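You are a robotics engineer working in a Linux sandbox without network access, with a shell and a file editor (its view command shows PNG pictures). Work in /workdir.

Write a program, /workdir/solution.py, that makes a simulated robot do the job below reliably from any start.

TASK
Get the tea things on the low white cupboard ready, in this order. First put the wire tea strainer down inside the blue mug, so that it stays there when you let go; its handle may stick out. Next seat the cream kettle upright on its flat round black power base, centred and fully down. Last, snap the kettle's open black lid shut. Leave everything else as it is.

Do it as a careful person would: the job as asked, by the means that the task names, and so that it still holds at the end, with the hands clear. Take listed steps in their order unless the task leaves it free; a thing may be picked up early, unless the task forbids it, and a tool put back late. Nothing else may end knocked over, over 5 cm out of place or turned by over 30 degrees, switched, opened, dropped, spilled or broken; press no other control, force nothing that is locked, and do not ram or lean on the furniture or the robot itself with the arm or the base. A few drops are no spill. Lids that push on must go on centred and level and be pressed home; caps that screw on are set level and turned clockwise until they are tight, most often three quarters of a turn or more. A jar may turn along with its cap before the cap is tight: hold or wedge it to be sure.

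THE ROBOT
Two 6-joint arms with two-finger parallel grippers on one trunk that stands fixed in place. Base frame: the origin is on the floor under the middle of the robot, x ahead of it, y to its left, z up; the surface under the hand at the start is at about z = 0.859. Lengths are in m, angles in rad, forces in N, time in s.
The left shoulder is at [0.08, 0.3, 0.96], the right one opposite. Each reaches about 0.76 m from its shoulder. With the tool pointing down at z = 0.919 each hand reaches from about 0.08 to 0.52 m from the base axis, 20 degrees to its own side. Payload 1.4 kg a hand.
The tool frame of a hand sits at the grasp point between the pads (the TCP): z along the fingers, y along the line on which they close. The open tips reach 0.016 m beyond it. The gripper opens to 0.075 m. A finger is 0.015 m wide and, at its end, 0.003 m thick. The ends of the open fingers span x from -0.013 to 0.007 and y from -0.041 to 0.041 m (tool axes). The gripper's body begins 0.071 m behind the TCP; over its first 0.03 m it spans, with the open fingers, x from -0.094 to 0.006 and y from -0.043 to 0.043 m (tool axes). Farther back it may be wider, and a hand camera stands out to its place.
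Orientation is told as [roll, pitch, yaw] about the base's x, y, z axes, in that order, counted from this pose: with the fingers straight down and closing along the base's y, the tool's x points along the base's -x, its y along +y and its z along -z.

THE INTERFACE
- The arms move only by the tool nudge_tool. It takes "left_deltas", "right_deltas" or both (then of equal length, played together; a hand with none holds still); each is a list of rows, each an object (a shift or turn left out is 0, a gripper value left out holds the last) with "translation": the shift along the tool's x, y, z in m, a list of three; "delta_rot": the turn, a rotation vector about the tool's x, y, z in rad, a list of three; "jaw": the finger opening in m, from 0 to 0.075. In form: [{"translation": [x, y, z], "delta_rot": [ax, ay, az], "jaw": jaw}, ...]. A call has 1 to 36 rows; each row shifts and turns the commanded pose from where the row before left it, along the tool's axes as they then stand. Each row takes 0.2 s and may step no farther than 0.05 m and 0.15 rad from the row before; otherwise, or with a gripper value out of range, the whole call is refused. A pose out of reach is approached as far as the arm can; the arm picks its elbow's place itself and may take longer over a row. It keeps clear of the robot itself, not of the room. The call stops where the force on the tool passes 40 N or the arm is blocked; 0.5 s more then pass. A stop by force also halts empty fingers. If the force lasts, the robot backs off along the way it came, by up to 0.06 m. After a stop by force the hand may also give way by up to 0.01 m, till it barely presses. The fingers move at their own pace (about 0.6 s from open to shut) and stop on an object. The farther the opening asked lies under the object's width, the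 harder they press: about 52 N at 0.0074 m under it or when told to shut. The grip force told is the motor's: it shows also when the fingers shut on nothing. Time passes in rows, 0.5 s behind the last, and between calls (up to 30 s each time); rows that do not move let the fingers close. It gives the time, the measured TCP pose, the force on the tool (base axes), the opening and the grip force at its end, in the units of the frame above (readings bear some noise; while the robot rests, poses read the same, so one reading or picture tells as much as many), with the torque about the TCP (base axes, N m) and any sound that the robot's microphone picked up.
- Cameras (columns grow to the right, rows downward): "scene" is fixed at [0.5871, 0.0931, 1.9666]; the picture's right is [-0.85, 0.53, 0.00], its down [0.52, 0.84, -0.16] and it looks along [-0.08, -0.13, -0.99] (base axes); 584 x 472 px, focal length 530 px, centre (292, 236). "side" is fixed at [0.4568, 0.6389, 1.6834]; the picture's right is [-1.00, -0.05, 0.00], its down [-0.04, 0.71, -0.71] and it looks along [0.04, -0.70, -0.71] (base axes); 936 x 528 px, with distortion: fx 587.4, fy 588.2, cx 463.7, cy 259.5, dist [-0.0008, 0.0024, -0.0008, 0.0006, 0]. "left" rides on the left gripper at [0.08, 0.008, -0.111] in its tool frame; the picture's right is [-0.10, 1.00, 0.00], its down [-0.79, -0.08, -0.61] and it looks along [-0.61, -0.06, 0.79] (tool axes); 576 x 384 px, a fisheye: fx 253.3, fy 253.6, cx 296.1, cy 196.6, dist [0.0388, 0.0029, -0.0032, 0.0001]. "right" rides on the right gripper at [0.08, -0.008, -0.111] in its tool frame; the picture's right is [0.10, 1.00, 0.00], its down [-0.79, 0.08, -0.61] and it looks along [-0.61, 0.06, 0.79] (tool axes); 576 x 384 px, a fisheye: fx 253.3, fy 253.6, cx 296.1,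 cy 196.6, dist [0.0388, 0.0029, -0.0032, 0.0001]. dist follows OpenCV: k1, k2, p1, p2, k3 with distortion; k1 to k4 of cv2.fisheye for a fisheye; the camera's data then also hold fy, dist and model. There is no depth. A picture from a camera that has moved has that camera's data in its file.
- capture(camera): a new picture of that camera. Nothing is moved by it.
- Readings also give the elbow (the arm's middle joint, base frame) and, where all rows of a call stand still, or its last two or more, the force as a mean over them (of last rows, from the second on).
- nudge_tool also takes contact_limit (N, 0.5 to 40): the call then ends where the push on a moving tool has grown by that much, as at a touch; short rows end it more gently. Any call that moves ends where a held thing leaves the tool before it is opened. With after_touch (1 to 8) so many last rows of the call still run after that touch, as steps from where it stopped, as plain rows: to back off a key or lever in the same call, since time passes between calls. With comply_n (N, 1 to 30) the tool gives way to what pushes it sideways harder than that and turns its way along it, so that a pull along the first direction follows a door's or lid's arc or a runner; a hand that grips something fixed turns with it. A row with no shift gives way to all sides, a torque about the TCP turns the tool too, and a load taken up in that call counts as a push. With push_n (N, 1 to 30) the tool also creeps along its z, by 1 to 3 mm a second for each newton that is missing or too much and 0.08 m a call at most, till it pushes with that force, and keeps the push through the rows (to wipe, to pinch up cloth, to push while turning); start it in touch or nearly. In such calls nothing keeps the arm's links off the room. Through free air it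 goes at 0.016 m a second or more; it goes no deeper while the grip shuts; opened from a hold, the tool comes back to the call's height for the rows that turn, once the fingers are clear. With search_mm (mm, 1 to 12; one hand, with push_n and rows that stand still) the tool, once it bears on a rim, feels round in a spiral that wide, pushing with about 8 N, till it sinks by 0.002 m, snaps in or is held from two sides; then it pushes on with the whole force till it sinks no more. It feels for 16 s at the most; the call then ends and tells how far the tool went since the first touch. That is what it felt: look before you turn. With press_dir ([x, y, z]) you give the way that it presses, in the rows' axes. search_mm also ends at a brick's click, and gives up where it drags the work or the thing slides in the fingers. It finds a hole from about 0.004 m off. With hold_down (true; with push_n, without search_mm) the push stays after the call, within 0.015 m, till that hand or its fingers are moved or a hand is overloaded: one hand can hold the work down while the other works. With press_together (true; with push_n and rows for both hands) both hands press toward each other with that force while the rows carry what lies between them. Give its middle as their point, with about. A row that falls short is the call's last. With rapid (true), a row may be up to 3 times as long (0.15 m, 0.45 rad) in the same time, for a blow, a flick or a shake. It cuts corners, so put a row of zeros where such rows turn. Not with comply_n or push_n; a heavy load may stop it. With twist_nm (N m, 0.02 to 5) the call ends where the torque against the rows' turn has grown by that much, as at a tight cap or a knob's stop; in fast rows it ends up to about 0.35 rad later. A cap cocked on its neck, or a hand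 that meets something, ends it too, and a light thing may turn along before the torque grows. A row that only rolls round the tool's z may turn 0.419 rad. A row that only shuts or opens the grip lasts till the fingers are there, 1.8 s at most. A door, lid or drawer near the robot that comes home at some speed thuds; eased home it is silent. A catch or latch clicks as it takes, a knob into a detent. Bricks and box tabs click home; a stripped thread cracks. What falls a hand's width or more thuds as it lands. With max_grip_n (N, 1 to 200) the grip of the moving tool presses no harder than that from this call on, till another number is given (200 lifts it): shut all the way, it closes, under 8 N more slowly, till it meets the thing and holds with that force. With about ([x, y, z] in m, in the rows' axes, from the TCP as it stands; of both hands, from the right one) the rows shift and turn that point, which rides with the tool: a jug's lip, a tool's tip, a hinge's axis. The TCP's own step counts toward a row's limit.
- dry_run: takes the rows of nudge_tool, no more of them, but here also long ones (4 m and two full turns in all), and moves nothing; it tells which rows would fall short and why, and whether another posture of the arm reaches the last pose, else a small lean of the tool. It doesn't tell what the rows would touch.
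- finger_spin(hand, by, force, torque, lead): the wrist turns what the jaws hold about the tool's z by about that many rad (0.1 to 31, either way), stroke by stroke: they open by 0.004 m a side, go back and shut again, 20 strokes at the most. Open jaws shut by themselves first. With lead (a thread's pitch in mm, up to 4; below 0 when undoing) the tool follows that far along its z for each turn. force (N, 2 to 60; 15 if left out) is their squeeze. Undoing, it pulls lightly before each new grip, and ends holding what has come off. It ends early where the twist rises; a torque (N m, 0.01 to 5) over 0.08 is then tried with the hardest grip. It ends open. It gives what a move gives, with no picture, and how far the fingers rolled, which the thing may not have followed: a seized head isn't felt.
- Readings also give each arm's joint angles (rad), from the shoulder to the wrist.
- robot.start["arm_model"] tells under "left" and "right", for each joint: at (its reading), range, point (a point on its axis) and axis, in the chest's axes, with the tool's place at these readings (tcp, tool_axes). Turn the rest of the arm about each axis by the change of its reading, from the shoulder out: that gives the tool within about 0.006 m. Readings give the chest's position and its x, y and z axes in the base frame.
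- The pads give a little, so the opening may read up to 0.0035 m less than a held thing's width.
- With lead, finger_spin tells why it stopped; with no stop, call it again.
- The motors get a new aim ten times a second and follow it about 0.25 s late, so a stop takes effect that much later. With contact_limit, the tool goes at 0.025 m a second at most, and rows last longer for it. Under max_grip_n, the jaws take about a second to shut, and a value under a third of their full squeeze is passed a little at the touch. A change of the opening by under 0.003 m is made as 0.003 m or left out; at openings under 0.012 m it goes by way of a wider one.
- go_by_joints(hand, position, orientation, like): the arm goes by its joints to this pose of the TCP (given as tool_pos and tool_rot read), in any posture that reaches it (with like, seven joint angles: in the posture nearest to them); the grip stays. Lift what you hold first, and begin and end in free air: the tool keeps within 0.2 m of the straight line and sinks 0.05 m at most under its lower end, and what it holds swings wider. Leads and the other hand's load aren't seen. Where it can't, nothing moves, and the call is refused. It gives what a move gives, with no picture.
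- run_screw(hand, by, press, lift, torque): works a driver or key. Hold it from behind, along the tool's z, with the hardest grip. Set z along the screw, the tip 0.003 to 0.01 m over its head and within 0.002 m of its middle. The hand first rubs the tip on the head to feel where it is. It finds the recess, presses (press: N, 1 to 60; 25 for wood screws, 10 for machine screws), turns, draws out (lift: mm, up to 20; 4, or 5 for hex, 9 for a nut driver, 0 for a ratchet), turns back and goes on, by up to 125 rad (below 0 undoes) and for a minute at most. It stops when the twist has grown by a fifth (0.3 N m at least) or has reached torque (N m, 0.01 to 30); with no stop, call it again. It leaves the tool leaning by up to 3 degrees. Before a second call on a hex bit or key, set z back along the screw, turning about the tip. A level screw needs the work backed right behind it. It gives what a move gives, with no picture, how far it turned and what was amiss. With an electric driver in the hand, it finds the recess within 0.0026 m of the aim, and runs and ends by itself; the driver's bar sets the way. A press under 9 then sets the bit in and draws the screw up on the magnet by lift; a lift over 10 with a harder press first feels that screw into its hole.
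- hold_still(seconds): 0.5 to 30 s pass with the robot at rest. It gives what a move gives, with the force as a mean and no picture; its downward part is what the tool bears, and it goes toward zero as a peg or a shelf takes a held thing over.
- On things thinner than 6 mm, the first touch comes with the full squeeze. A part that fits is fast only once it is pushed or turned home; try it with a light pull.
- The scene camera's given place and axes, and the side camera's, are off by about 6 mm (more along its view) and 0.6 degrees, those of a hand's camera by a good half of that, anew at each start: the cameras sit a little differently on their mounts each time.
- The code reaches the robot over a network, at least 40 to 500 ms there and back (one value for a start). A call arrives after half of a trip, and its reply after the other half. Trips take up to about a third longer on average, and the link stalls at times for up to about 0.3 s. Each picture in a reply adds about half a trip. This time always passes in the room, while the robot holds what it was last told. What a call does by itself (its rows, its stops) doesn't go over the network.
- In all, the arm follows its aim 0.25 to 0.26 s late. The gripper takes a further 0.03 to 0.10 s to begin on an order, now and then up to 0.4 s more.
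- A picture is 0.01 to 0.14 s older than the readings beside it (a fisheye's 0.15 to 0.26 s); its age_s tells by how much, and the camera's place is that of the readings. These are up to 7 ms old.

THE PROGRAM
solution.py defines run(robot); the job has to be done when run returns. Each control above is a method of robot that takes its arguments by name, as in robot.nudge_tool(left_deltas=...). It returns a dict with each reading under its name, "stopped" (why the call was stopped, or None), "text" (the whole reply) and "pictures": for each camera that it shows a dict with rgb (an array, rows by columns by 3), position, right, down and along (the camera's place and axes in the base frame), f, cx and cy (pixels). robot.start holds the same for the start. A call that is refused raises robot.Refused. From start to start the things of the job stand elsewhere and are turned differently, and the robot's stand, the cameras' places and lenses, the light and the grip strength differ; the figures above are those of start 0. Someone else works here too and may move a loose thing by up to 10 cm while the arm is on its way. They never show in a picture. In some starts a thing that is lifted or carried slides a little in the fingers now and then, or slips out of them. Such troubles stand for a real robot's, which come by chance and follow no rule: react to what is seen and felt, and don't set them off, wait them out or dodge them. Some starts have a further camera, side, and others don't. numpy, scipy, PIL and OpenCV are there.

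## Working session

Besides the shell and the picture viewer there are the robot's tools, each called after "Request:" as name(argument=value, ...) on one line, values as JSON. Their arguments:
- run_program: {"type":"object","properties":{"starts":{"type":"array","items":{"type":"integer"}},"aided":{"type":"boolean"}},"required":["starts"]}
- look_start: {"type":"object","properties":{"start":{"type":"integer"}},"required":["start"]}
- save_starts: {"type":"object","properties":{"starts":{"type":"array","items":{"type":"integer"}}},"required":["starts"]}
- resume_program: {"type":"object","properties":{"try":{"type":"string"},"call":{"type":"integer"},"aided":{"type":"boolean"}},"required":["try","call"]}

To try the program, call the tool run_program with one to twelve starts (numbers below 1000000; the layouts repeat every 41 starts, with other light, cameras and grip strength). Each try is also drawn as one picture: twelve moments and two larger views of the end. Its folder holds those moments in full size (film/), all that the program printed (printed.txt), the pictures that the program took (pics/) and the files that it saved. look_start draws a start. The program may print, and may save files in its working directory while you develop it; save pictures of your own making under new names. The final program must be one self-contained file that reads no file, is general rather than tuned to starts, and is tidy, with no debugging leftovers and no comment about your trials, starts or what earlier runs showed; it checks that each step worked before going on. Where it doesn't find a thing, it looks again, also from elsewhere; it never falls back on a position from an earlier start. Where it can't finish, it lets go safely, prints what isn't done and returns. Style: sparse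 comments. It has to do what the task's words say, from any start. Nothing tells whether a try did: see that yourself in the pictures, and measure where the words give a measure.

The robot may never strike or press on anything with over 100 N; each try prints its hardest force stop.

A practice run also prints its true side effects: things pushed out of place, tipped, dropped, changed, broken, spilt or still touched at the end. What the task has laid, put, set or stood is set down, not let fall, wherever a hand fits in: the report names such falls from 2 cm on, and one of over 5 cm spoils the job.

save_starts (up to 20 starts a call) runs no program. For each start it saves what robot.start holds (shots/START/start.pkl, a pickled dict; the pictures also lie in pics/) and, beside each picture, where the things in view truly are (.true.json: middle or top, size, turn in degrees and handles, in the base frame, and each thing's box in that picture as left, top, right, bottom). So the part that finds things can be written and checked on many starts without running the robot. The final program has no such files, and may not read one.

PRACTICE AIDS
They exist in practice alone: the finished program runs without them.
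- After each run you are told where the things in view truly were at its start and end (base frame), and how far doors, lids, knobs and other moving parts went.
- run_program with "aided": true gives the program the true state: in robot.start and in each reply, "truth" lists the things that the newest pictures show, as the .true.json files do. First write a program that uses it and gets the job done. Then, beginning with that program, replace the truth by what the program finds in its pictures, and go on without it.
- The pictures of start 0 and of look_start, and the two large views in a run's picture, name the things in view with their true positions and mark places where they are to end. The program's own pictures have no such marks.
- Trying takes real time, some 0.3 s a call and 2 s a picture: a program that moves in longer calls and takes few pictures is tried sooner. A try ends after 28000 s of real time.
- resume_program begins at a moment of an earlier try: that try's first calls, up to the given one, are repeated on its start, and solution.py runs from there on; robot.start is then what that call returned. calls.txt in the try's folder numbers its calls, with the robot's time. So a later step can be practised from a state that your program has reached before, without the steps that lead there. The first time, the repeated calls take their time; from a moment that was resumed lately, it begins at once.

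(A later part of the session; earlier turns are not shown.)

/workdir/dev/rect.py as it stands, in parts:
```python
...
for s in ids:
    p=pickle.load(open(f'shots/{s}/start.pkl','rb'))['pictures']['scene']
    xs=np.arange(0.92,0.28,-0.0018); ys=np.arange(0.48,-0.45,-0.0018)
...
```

View /tmp/m1.png

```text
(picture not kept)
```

View /tmp/m2.png

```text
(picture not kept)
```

```bash
cd /workdir; cat > dev/crop.py <<'E'
import sys,pickle,json,glob,numpy as np,cv2
# crop.py out ncols size  start:cam:thing ...
out=sys.argv[1]; nc=int(sys.argv[2]); S=int(sys.argv[3]); ims=[]
for a in sys.argv[4:]:
    s,cam,name=a.split(':')
    p=pickle.load(open(f'shots/{s}/start.pkl','rb'))['pictures'][cam]
    b=[t['box'] for t in json.load(open(f'shots/{s}/pics/000_{cam}.true.json'))['things'] if t['name'] in name.split('+') and 'box' in t]
    if not b: continue
    b=np.array(b); l,t,r,bo=b[:,0].min(),b[:,1].min(),b[:,2].max(),b[:,3].max()
    w=max(r-l,bo-t)*1.2; k=S/w
    M=np.array([[k,0,S/2-k*(l+r)/2],[0,k,S/2-k*(t+bo)/2]])
    im=cv2.warpAffine(p['rgb'],M,(S,S),flags=cv2.INTER_CUBIC); im=(255*(im/255.)**0.6).astype('u1')
    cv2.putText(im,f'{s} {cam}',(5,25),0,0.8,(255,255,0),2); ims.append(im)
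nr=(len(ims)+nc-1)//nc
M=np.zeros((nr*S,nc*S,3),np.uint8)
for k,i in enumerate(ims): M[k//nc*S:k//nc*S+S,k%nc*S:k%nc*S+S]=i
cv2.imwrite(out,M[...,::-1])
E
python3 dev/crop.py /tmp/m1.png 3 520 "0:side:kettle+kettle lid" "3:side:kettle+kettle lid" "5:side:kettle+kettle lid" "5:side:kettle base" "5:scene:tea strainer" "2:side:tea strainer" "0:side:kettle base" "38:scene:kettle base" "32:scene:kettle base"
python3 - <<'E'
import json,glob
for s in (5,23,32,38,24,30,10,0,15):
  for t in json.load(open(f'shots/{s}/pics/000_scene.true.json'))['things']:
    if t['name'] in('kettle base cord','kettle base') or (s==15 and t['name'].startswith('kettle')): t.pop('box',0);print(s,t)
E
```

```text
5 {'name': 'kettle base', 'top': [0.717, 0.209, 0.877], 'size': [0.02, 0.02], 'yaw': 82.0}
5 {'name': 'kettle base', 'centre': [0.717, 0.209, 0.871], 'size': [0.179, 0.179, 0.023], 'yaw': 82.0, 'tilt': 0, 'foot_top_z': [0.86, 0.883]}
5 {'name': 'kettle base cord', 'centre': [0.749, 0.198, 0.909], 'corners': [[0.813, 0.148, 0.923], [0.666, 0.254, 0.892], [0.63, 0.222, 0.868], [0.817, 0.11, 0.99]], 'top_z': 0.99}
23 {'name': 'kettle base', 'top': [0.675, 0.131, 0.877], 'size': [0.02, 0.02], 'yaw': 84.0}
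23 {'name': 'kettle base', 'centre': [0.675, 0.131, 0.871], 'size': [0.179, 0.179, 0.023], 'yaw': 84.0, 'tilt': 0, 'foot_top_z': [0.86, 0.883]}
23 {'name': 'kettle base cord', 'centre': [0.72, 0.134, 0.91], 'corners': [[0.816, 0.066, 0.969], [0.621, 0.174, 0.885], [0.589, 0.142, 0.868], [0.817, 0.06, 0.99]], 'top_z': 0.99}
32 {'name': 'kettle base', 'top': [0.767, 0.109, 0.877], 'size': [0.02, 0.02], 'yaw': 91.0}
32 {'name': 'kettle base', 'centre': [0.767, 0.109, 0.872], 'size': [0.179, 0.179, 0.023], 'yaw': 91.0, 'tilt': 0, 'foot_top_z': [0.86, 0.884]}
32 {'name': 'kettle base cord', 'centre': [0.783, 0.08, 0.906], 'corners': [[0.866, 0.025, 0.942], [0.667, 0.132, 0.866], [0.668, 0.125, 0.863], [0.867, 0.01, 0.99]], 'top_z': 0.99}
38 {'name': 'kettle base', 'top': [0.727, 0.262, 0.877], 'size': [0.02, 0.02], 'yaw': 80.0}
38 {'name': 'kettle base', 'centre': [0.727, 0.262, 0.871], 'size': [0.179, 0.179, 0.023], 'yaw': 80.0, 'tilt': 0, 'foot_top_z': [0.86, 0.883]}
38 {'name': 'kettle base cord', 'centre': [0.754, 0.21, 0.914], 'corners': [[0.817, 0.126, 0.95], [0.647, 0.282, 0.868], [0.642, 0.277, 0.868], [0.817, 0.11, 0.99]], 'top_z': 0.99}
24 {'name': 'kettle base', 'top': [0.653, -0.004, 0.881], 'size': [0.02, 0.02], 'yaw': 127.0}
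24 {'name': 'kettle base', 'centre': [0.653, -0.005, 0.876], 'size': [0.179, 0.179, 0.023], 'yaw': 127.0, 'tilt': 3, 'foot_top_z': [0.858, 0.894]}
30 {'name': 'kettle base', 'top': [0.707, 0.12, 0.881], 'size': [0.02, 0.02], 'yaw': 119.0}
30 {'name': 'kettle base', 'centre': [0.707, 0.12, 0.876], 'size': [0.179, 0.179, 0.023], 'yaw': 119.0, 'tilt': 3, 'foot_top_z': [0.858, 0.894]}
30 {'name': 'kettle base cord', 'centre': [0.779, 0.091, 0.892], 'corners': [[0.858, 0.089, 0.916], [0.867, 0.112, 0.983], [0.631, 0.077, 0.874], [0.631, 0.077, 0.874]], 'top_z': 0.99}
10 {'name': 'kettle base', 'top': [0.745, 0.144, 0.877], 'size': [0.02, 0.02], 'yaw': 152.0}
10 {'name': 'kettle base', 'centre': [0.745, 0.144, 0.872], 'size': [0.179, 0.179, 0.023], 'yaw': 152.0, 'tilt': 0, 'foot_top_z': [0.86, 0.883]}
0 {'name': 'kettle base', 'top': [0.679, 0.255, 0.877], 'size': [0.02, 0.02], 'yaw': 139.0}
0 {'name': 'kettle base', 'centre': [0.679, 0.255, 0.871], 'size': [0.179, 0.179, 0.023], 'yaw': 139.0, 'tilt': 0, 'foot_top_z': [0.86, 0.883]}
0 {'name': 'kettle base cord', 'centre': [0.734, 0.12, 0.918], 'corners': [[0.867, 0.062, 0.983], [0.614, 0.191, 0.866], [0.607, 0.18, 0.87], [0.867, 0.06, 0.99]], 'top_z': 0.99}
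15 {'name': 'kettle', 'centre': [0.519, 0.015, 0.958], 'size': [0.219, 0.156, 0.196], 'yaw': -4.0, 'tilt': 0, 'foot_top_z': [0.86, 1.056], 'handles': [[0.613, 0.008, 0.973]]}
15 {'name': 'kettle base', 'top': [0.624, 0.295, 0.877], 'size': [0.02, 0.02], 'yaw': -75.0}
15 {'name': 'kettle lid', 'centre': [0.541, 0.014, 1.116], 'handles': [[0.562, 0.012, 1.136]], 'moves': 'turns', 'axis': [0.07, 1.0, 0.0], 'pivot': [0.549, 0.013, 1.059], 'now': 81.9, 'shut_open': [0.0, 82.0]}
15 {'name': 'kettle base', 'centre': [0.624, 0.295, 0.871], 'size': [0.179, 0.179, 0.023], 'yaw': -75.0, 'tilt': 0, 'foot_top_z': [0.86, 0.883]}
15 {'name': 'kettle switch', 'centre': [0.537, -0.083, 0.882], 'handles': [[0.539, -0.088, 0.886]], 'moves': 'turns', 'axis': [0.9, 0.44, 0.0], 'pivot': [0.52, -0.048, 0.882], 'now': -0.0, 'shut_open': [0.0, 14.0]}
15 {'name': 'kettle base cord', 'centre': [0.78, 0.178, 0.903], 'corners': [[0.817, 0.06, 0.99], [0.709, 0.318, 0.868], [0.709, 0.318, 0.868], [0.817, 0.06, 0.99]], 'top_z': 0.99}
```

View /tmp/m1.png

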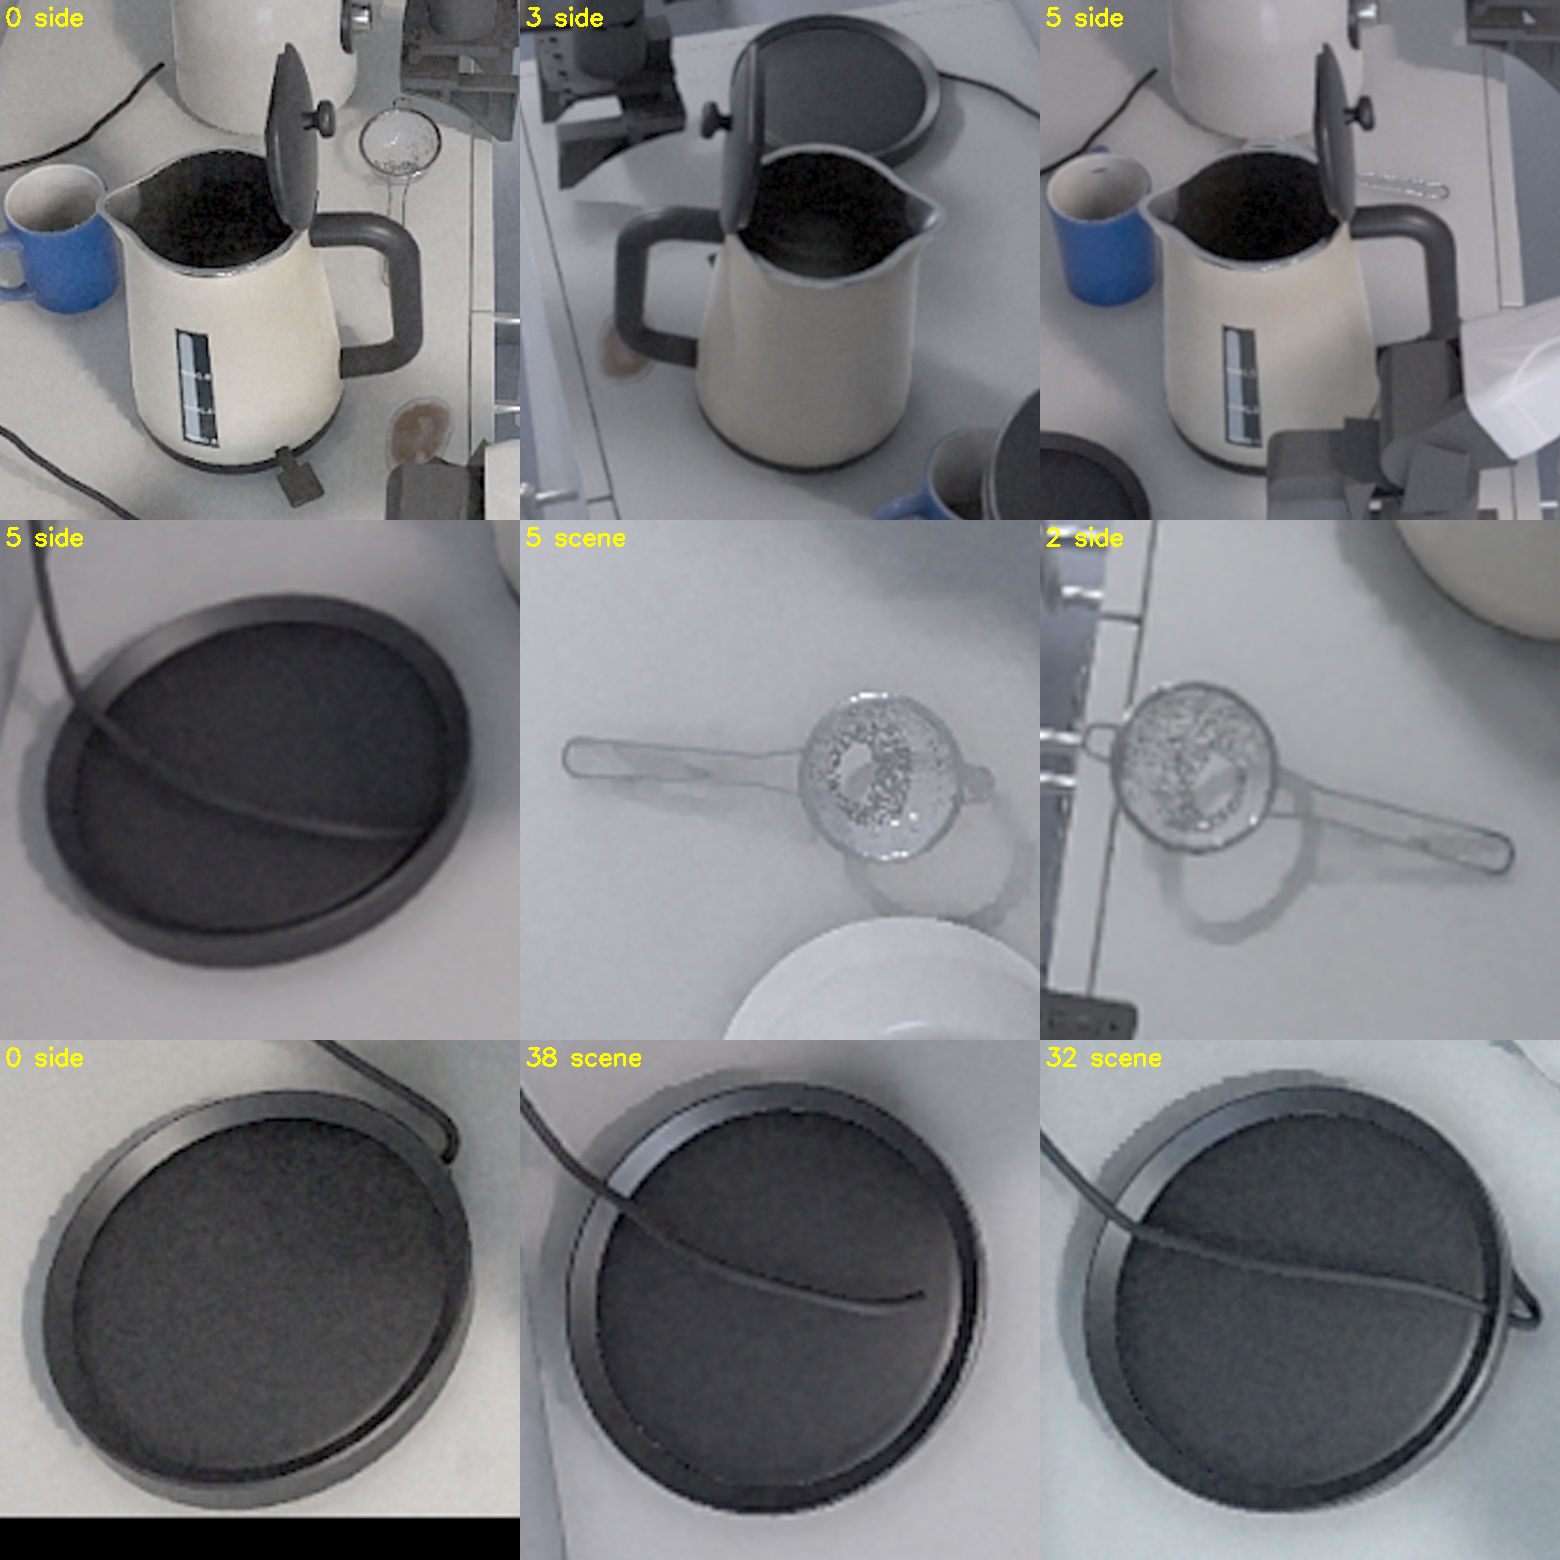

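```bash
cd /workdir; mkdir -p src; cat > dev/kin0.py <<'E'
import numpy as np, time, pickle
from scipy.spatial.transform import Rotation as Rot
DOWN=np.diag([-1.,1,-1])
def rv(v): return Rot.from_rotvec(v).as_matrix()
def lg(R): return Rot.from_matrix(R).as_rotvec()
def Rof(rpy): return Rot.from_euler('xyz',rpy).as_matrix()@DOWN
def pose(r,h): return np.array(r[h+'_tool_pos']),Rof(r[h+'_tool_rot'])
def rows_between(p0,R0,p1,R1,step=0.03,ang=0.1):
    w=lg(R0.T@R1); n=max(1,int(np.ceil(max(np.linalg.norm(p1-p0)/step,np.linalg.norm(w)/ang))))
    out=[];R=R0
    for i in range(n):
        out.append({'translation':(R.T@(p1-p0)/n).tolist(),'delta_rot':(w/n).tolist()}); R=R@rv(w/n)
    return out
E
cat dev/kin0.py > solution.py; cat >> solution.py <<'E'
def run(robot):
    import os,sys
    print(os.getcwd(), os.path.exists('/workdir/dev'), [a for a in dir(robot) if a[0]!='_'])
    log=[]
    cmd={h:pose(robot.start,h) for h in('left','right')}
    def go(h,p,rpy,**k):
        p=np.array(p,float);R=Rof(rpy)
        r=robot.nudge_tool(**{h+'_deltas':rows_between(*cmd[h],p,R)},**k); cmd[h]=(p,R)
        pm,Rm=pose(r,h)
        print(h,p,rpy,'err',np.round((pm-p)*1e3,1),np.round(np.degrees(lg(Rm@R.T)),1),r[h+'_force'],r['stopped'],r['t'],list(r['pictures']))
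        log.append(r); return r
    r=go('left',[0.36,0.3,1.1],[0,0,0]); print(r['text'])
    for i in range(3): go('left',[0.36,0.3,1.1],[0,0,0])
    r=robot.capture(camera='left'); print(r['text'],r.keys())
    r=robot.hold_still(seconds=1); print(r['text'])
    go('right',[0.33,-0.3,1.1],[0,0,0])
    go('right',[0.42,-0.2,1.02],[0,-0.3,0])
    go('right',[0.42,-0.16,0.95],[0,-0.3,0])
    go('right',[0.42,-0.16,1.1],[0,-0.6,0.3])
    go('right',[0.52,-0.16,1.1],[0,-0.6,0.3])
    go('right',[0.55,-0.16,1.1],[0,-1.0,0.3])
    go('right',[0.42,-0.16,1.1],[0,-1.0,0.3])
    go('right',[0.33,-0.3,1.1],[0,0,0])
    go('left',[0.36,0.1,1.1],[0,-0.6,0])
    go('left',[0.36,0.02,1.0],[0,-1.0,0])
    go('left',[0.42,0.02,0.98],[0,-1.0,0])
    go('left',[0.36,0.02,1.0],[0,-0.7,0])
    go('left',[0.36,0.25,1.05],[0,-0.7,0])
    go('left',[0.55,0.25,1.05],[0,-0.7,0])
    go('left',[0.55,0.25,1.0],[0,-1.0,0])
    go('left',[0.5,0.25,1.1],[0,-0.5,-0.6])
    go('left',[0.5,0.25,0.95],[0,-0.3,0])
    r=go('left',[0.5,0.25,0.86],[0,-0.3,0],contact_limit=6); print(r['text'])
    r=robot.nudge_tool(left_deltas=[{}]*2); print(r['text'])
    r=robot.dry_run(left_deltas=[{'translation':[-0.4,0,-0.1]}]); print(r)
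    pickle.dump(log,open('log.pkl','wb'))
E
```

```text
(no output)
```

Request:
run_program(starts=[0], aided=true)

```text
start 0: the program ran to its end; ended at 39 s after 26 calls; force stops 0; side effects: none; picture: runs/003_start0/film.png
truly, at the start (base frame, m): tea strainer middle [0.49, -0.18, 0.884], turned -90.0 degrees; mug top [0.749, -0.082, 0.867], turned 44.0 degrees; kettle middle [0.569, 0.02, 0.958], turned -180.0 degrees; kettle base top [0.679, 0.255, 0.877], turned 139.0 degrees; kettle lid middle [0.547, 0.019, 1.116], turned to 81.9 degrees (shut 0.0, open 82.0); blender speed dial middle [0.527, -0.34, 0.945], turned to 0.0 degrees (shut 0.0, open 120.0); right cupboard door middle [0.417, -0.294, 0.67], turned to 0.0 degrees (shut 0.0, open 108.0); blender middle [0.62, -0.34, 0.935], turned -90.0 degrees; kettle switch middle [0.545, 0.117, 0.882], turned to -0.0 degrees (shut 0.0, open 14.0); blender drive middle [0.62, -0.34, 1.006], turned to 0.0 degrees (shut 0.0, open 180.0); left cupboard door middle [0.417, 0.154, 0.67], turned to 0.0 degrees (shut 0.0, open 108.0); kettle base middle [0.679, 0.255, 0.871], turned 139.0 degrees; blender jug middle [0.62, -0.365, 1.113], turned -90.0 degrees; kettle base cord middle [0.734, 0.12, 0.918]; blender lid middle [0.62, -0.34, 1.222], turned -90.0 degrees; blender cord middle [0.812, -0.24, 0.889]
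truly, at the end (base frame, m): tea strainer middle [0.49, -0.18, 0.884], turned -90.0 degrees; mug top [0.749, -0.082, 0.867], turned 44.0 degrees; kettle middle [0.569, 0.02, 0.958], turned -180.0 degrees; kettle base top [0.679, 0.255, 0.877], turned 139.0 degrees; kettle lid middle [0.547, 0.019, 1.116], turned to 81.9 degrees (shut 0.0, open 82.0); kettle switch middle [0.545, 0.117, 0.882], turned to -0.0 degrees (shut 0.0, open 14.0); kettle base middle [0.679, 0.255, 0.871], turned 139.0 degrees; blender speed dial middle [0.527, -0.34, 0.945], turned to 0.0 degrees (shut 0.0, open 120.0); left cupboard door middle [0.417, 0.154, 0.67], turned to 0.0 degrees (shut 0.0, open 108.0); kettle base cord middle [0.734, 0.12, 0.918]; blender drive middle [0.62, -0.34, 1.006], turned to 0.0 degrees (shut 0.0, open 180.0); blender jug middle [0.62, -0.365, 1.113], turned -90.0 degrees; blender middle [0.62, -0.34, 0.935], turned -90.0 degrees; blender lid middle [0.62, -0.34, 1.222], turned -90.0 degrees; right cupboard door middle [0.417, -0.294, 0.67], turned to 0.0 degrees (shut 0.0, open 108.0); mug middle [0.762, -0.07, 0.907], turned 44.0 degrees
truly, parts that move: kettle lid turns from 0 (shut) to 82 (open) degrees: 81.9 at the start, 81.9 to 81.9 on the way, 81.9 at the end; blender speed dial turns from 0 (shut) to 120 (open) degrees: 0 at the start, 0 to 0 on the way, 0 at the end; right cupboard door turns from 0 (shut) to 108 (open) degrees: 0 at the start, 0 to 0 on the way, 0 at the end; kettle switch turns from 0 (shut) to 14 (open) degrees: -0 at the start, -0 to -0 on the way, -0 at the end; blender drive turns from 0 (shut) to 180 (open) degrees: 0 at the start, 0 to 0 on the way, 0 at the end; left cupboard door turns from 0 (shut) to 108 (open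) degrees: 0 at the start, 0 to 0 on the way, 0 at the end
 {'name': 'kettle', 'centre': [0.569, 0.02, 0.958], 'size': [0.219, 0.156, 0.196], 'yaw': -180.0, 'tilt': 0, 'foot_top_z': [0.86, 1.056], 'handles': [[0.475, 0.02, 0.973]]}, {'name': 'kettle base', 'top': [0.679, 0.255, 0.877], 'size': [0.02, 0.02], 'yaw': 139.0}, {'name': 'kettle lid', 'centre': [0.547, 0.019, 1.116], 'handles': [[0.526, 0.02, 1.136]], 'moves': 'turns', 'axis': [0.0, -1.0, 0.0], 'pivot': [0.538, 0.02, 1.059], 'now': 81.9, 'shut_open': [0.0, 82.0]}, {'name': 'kettle switch', 'centre': [0.545, 0.117, 0.882], 'handles': [[0.542, 0.121, 0.886]], 'moves': 'turns', 'axis': [-0.87, -0.5, 0.0], 'pivot': [0.564, 0.083, 0.882], 'now': -0.0, 'shut_open': [0.0, 14.0]}, {'name': 'kettle base', 'centre': [0.679, 0.255, 0.871], 'size': [0.179, 0.179, 0.023], 'yaw': 139.0, 'tilt': 0, 'foot_top_z': [0.86, 0.883]}, {'name': 'blender speed dial', 'centre': [0.527, -0.34, 0.945], 'handles': [[0.528, -0.34, 0.945]], 'moves': 'turns', 'axis': [1.0, 0.0, -0.06], 'pivot': [0.539, -0.34, 0.944], 'now': 0.0, 'shut_open': [0.0, 120.0]}, {'name': 'left cupboard door', 'centre': [0.417, 0.154, 0.67], 'handles': [[0.37, -0.023, 0.73]], 'moves': 'turns', 'axis': [0.0, 0.0, -1.0], 'pivot': [0.408, 0.379, 0.67], 'now': 0.0, 'shut_open': [0.0, 108.0]}, {'name': 'kettle base cord', 'centre': [0.734, 0.12, 0.918], 'corners': [[0.867, 0.062, 0.983], [0.614, 0.191, 0.866], [0.607, 0.18, 0.87], [0.867, 0.06, 0.99]], 'top_z': 0.99}, {'name': 'blender drive', 'centre': [0.62, -0.34, 1.006], 'moves': 'turns', 'axis': [0.0, 0.0, 1.0], 'pivot': [0.62, -0.34, 1.011], 'now': 0.0, 'shut_open': [0.0, 180.0]}, {'name': 'blender jug', 'centre': [0.62, -0.365, 1.113], 'size': [0.19, 0.136, 0.205], 'yaw': -90.0, 'tilt': 0, 'foot_top_z': [1.01, 1.215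], 'handles': [[0.62, -0.448, 1.137]]}, {'name': 'blender', 'centre': [0.62, -0.34, 0.935], 'size': [0.17, 0.17, 0.15], 'yaw': -90.0, 'tilt': 0, 'foot_top_z': [0.86, 1.01]}, {'name': 'blender lid', 'centre': [0.62, -0.34, 1.222], 'size': [0.148, 0.144, 0.039], 'yaw': -90.0, 'tilt': 0, 'foot_top_z': [1.203, 1.242], 'handles': [[0.62, -0.34, 1.236]]}, {'name': 'right cupboard door', 'centre': [0.417, -0.294, 0.67], 'handles': [[0.37, -0.116, 0.73]], 'moves': 'turns', 'axis': [0.0, 0.0, 1.0], 'pivot': [0.408, -0.518, 0.67], 'now': 0.0, 'shut_open': [0.0, 108.0]}, {'name': 'mug', 'centre': [0.762, -0.07, 0.907], 'size': [0.116, 0.078, 0.095], 'yaw': 44.0, 'tilt': 0, 'foot_top_z': [0.86, 0.955], 'handles': [[0.801, -0.032, 0.915]]}], 'pictures': {}}
```

```bash
cd /workdir/runs/003_start0; ls . pics | head -80 | tr '\n' ' '; echo; cut -c1-260 printed.txt | grep -v -e '^right_' -e '^chest' -e '^truth' | head -120; cat calls.txt | cut -c1-150| head -8
```

```text
.: calls.txt film film.png log.pkl pics printed.txt solution.py  pics: 000_left.json 000_left.png 000_right.json 000_right.png 000_scene.json 000_scene.png 000_side.json 000_side.png 005_left.json 005_left.png 
/workdir/runs/003_start0 True ['Refused', 'start']
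left [0.36 0.3  1.1 ] [0, 0, 0] err [ 11.8   3.4 -85.7] [ 0.3  0.8 -0. ] [-0.4, 0.2, -2.6] None 1.8 []
t: 1.8
left_tool_pos: [0.3718, 0.3034, 1.0143]
left_tool_rot: [0.005, 0.014, 0.0]
left_force: [-0.4, 0.2, -2.6]
left_wrist_torque: [-0.01, -0.02, 0.0]
left_gripper_width: 0.0751
left_grip_force: 0.0
left_joint angles: [-0.007, 0.353, 0.0, 1.274, 1.529, 1.576, -0.007]
left_elbow: [0.171, 0.3011, 1.208]
left hand out of reach, approached as far as the arm can: row 6 (row 6: joint 4 at its end (1 is at the shoulder); short by 0.028 m and 0.0 rad)
left joints allow a turn about the tool's z of: [2.094, -2.094]
left [0.36 0.3  1.1 ] [0, 0, 0] err [ 11.8   3.4 -85.6] [ 0.3  0.8 -0. ] [0.2, -0.1, -2.1] None 2.7 []
left [0.36 0.3  1.1 ] [0, 0, 0] err [ 11.8   3.4 -85.6] [ 0.3  0.8 -0. ] [0.2, 0.3, -2.2] None 3.5 []
left [0.36 0.3  1.1 ] [0, 0, 0] err [ 11.9   3.4 -85.5] [ 0.3  0.7 -0. ] [0.5, -0.9, -2.0] None 4.4 []
taken dict_keys(['stopped', 'text', 'taken', 'truth', 'pictures'])
t: 6.2
left_tool_pos: [0.3719, 0.3034, 1.0146]
left_tool_rot: [0.005, 0.012, 0.0]
left_force: [-0.2, -0.3, -2.2]
left_mean force: [-0.08, -0.15, -1.82]
left_wrist_torque: [0.02, -0.02, 0.0]
left_gripper_width: 0.0751
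left_grip_force: 0.0
left_joint angles: [-0.007, 0.353, 0.0, 1.272, 1.529, 1.576, -0.007]
left_elbow: [0.171, 0.3011, 1.208]
right [ 0.33 -0.3   1.1 ] [0, 0, 0] err [ 21.6  -0.1 -78. ] [0.4 0.6 0.1] [0.1, 0.1, -1.7] None 8.1 []
right [ 0.42 -0.2   1.02] [0, -0.3, 0] err [ 24.    0.8 -66.5] [ 0.5 -0.8  0.4] [-0.5, -1.2, 1.1] None 9.9 []
right [ 0.42 -0.16  0.95] [0, -0.3, 0] err [ 20.7   0.8 -69.9] [ 0.5 -0.7  0.4] [0.8, 0.3, 2.1] None 11.2 []
right [ 0.42 -0.16  1.1 ] [0, -0.6, 0.3] err [ 22.1   0.  -76.5] [-0.1  0.1 -0.8] [-2.0, -0.5, -3.7] None 13.1 []
right [ 0.52 -0.16  1.1 ] [0, -0.6, 0.3] err [ 19.    2.2 -68.3] [ 0.1 -0.8 -0.5] [-11.3, -2.6, -6.9] None 14.5 []
right [ 0.55 -0.16  1.1 ] [0, -1.0, 0.3] err [ 21.5   2.1 -75.7] [-0.1  0.7 -0.3] [0.7, 0.3, -0.8] None 15.9 []
right [ 0.42 -0.16  1.1 ] [0, -1.0, 0.3] err [ 23.    0.8 -71.9] [ 0.2 -0.4  0.2] [6.1, 0.4, 1.9] None 17.6 []
right [ 0.33 -0.3   1.1 ] [0, 0, 0] err [ 18.8   2.2 -72.5] [ 0.5 -0.5 -0.2] [-7.8, 1.1, -4.3] None 20.4 []
left [0.36 0.1  1.1 ] [0, -0.6, 0] err [ 12.1  -0.3 -83.1] [ 0.5  0.3 -0.4] [0.9, 0.4, 0.4] None 22.5 []
left [0.36 0.02 1.  ] [0, -1.0, 0] err [ 12.6   2.2 -75.7] [-0.6 -0.1  0.1] [-0.3, 2.4, 0.8] None 24.1 []
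left [0.42 0.02 0.98] [0, -1.0, 0] err [  9.9   3.8 -80. ] [ 0.1 -0.2  0.3] [-4.5, 5.0, 1.4] None 25.4 []
left [0.36 0.02 1.  ] [0, -0.7, 0] err [ 12.6   6.1 -88.9] [ 1.1 -0.   0.3] [0.8, -0.8, -2.0] None 26.6 []
left [0.36 0.25 1.05] [0, -0.7, 0] err [ 12.5   1.4 -80.3] [ 0.1 -0.7  0.3] [2.6, -1.6, -0.5] None 28.9 []
left [0.55 0.25 1.05] [0, -0.7, 0] err [ 12.   -0.5 -79.5] [ 0.1 -0.9  0.4] [-9.3, 1.0, -2.2] None 30.9 []
left [0.55 0.25 1.  ] [0, -1.0, 0] err [ 13.    2.4 -86.6] [-0.1  0.3  0.1] [7.2, -1.2, -1.5] None 32.3 []
left [0.5  0.25 1.1 ] [0, -0.5, -0.6] err [ 10.2   3.  -78.7] [ 0.1 -0.6  0.1] [-8.6, -1.1, -4.6] None 34.6 []
left [0.5  0.25 0.95] [0, -0.3, 0] err [ 16.7   4.8 -70.2] [-0.  -1.4 -0.1] [-7.6, 2.0, 0.8] None 36.6 []
left [0.5  0.25 0.86] [0, -0.3, 0] err [15.   4.7 20.2] [ 0.2 -1.1 -0. ] [-5.1, 0.6, -1.1] stopped in row 1 (left hand): the force on the tool changed by as much as was asked; the commanded pose now lies on the row's line, as far along as the tool got 37.8 []
t: 37.8
left_tool_pos: [0.515, 0.2547, 0.8802]
left_tool_rot: [0.003, -0.319, -0.001]
left_force: [-5.1, 0.6, -1.1]
left_wrist_torque: [0.02, -0.07, -0.03]
left_gripper_width: 0.0751
left_grip_force: 0.1
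left_joint angles: [0.103, 0.637, 0.0, 1.375, 0.813, 1.606, 0.096]
left_elbow: [0.236, 0.2821, 1.1722]
left joints allow a turn about the tool's z of: [2.094, -1.92]
stopped in row 1 (left hand): the force on the tool changed by as much as was asked; the commanded pose now lies on the row's line, as far along as the tool got
t: 38.8
left_tool_pos: [0.5134, 0.2547, 0.8805]
left_tool_rot: [0.004, -0.311, -0.004]
left_force: [-4.0, 1.3, -1.0]
left_mean force: [-6.13, 0.81, -1.0]
left_wrist_torque: [0.01, -0.03, 0.0]
left_gripper_width: 0.0751
left_grip_force: 0.1
left_joint angles: [0.103, 0.637, 0.0, 1.372, 0.824, 1.606, 0.096]
left_elbow: [0.236, 0.2821, 1.1722]
left joints allow a turn about the tool's z of: [2.094, -1.92]
{'stopped': None, 'text': "left hand would fall short: row 1 (row 1: the arm can't take that pose from this posture; short by 0.332 m and 0.0 rad; no clear posture reaches the last pose from here)", 'left hand would fall short': "row 1 (row 1: the arm can't ta
1 1.8 s nudge_tool
2 2.7 s nudge_tool
3 3.5 s nudge_tool
4 4.4 s nudge_tool
5 4.5 s capture
6 6.2 s hold_still
7 8.1 s nudge_tool
8 9.9 s nudge_tool
```

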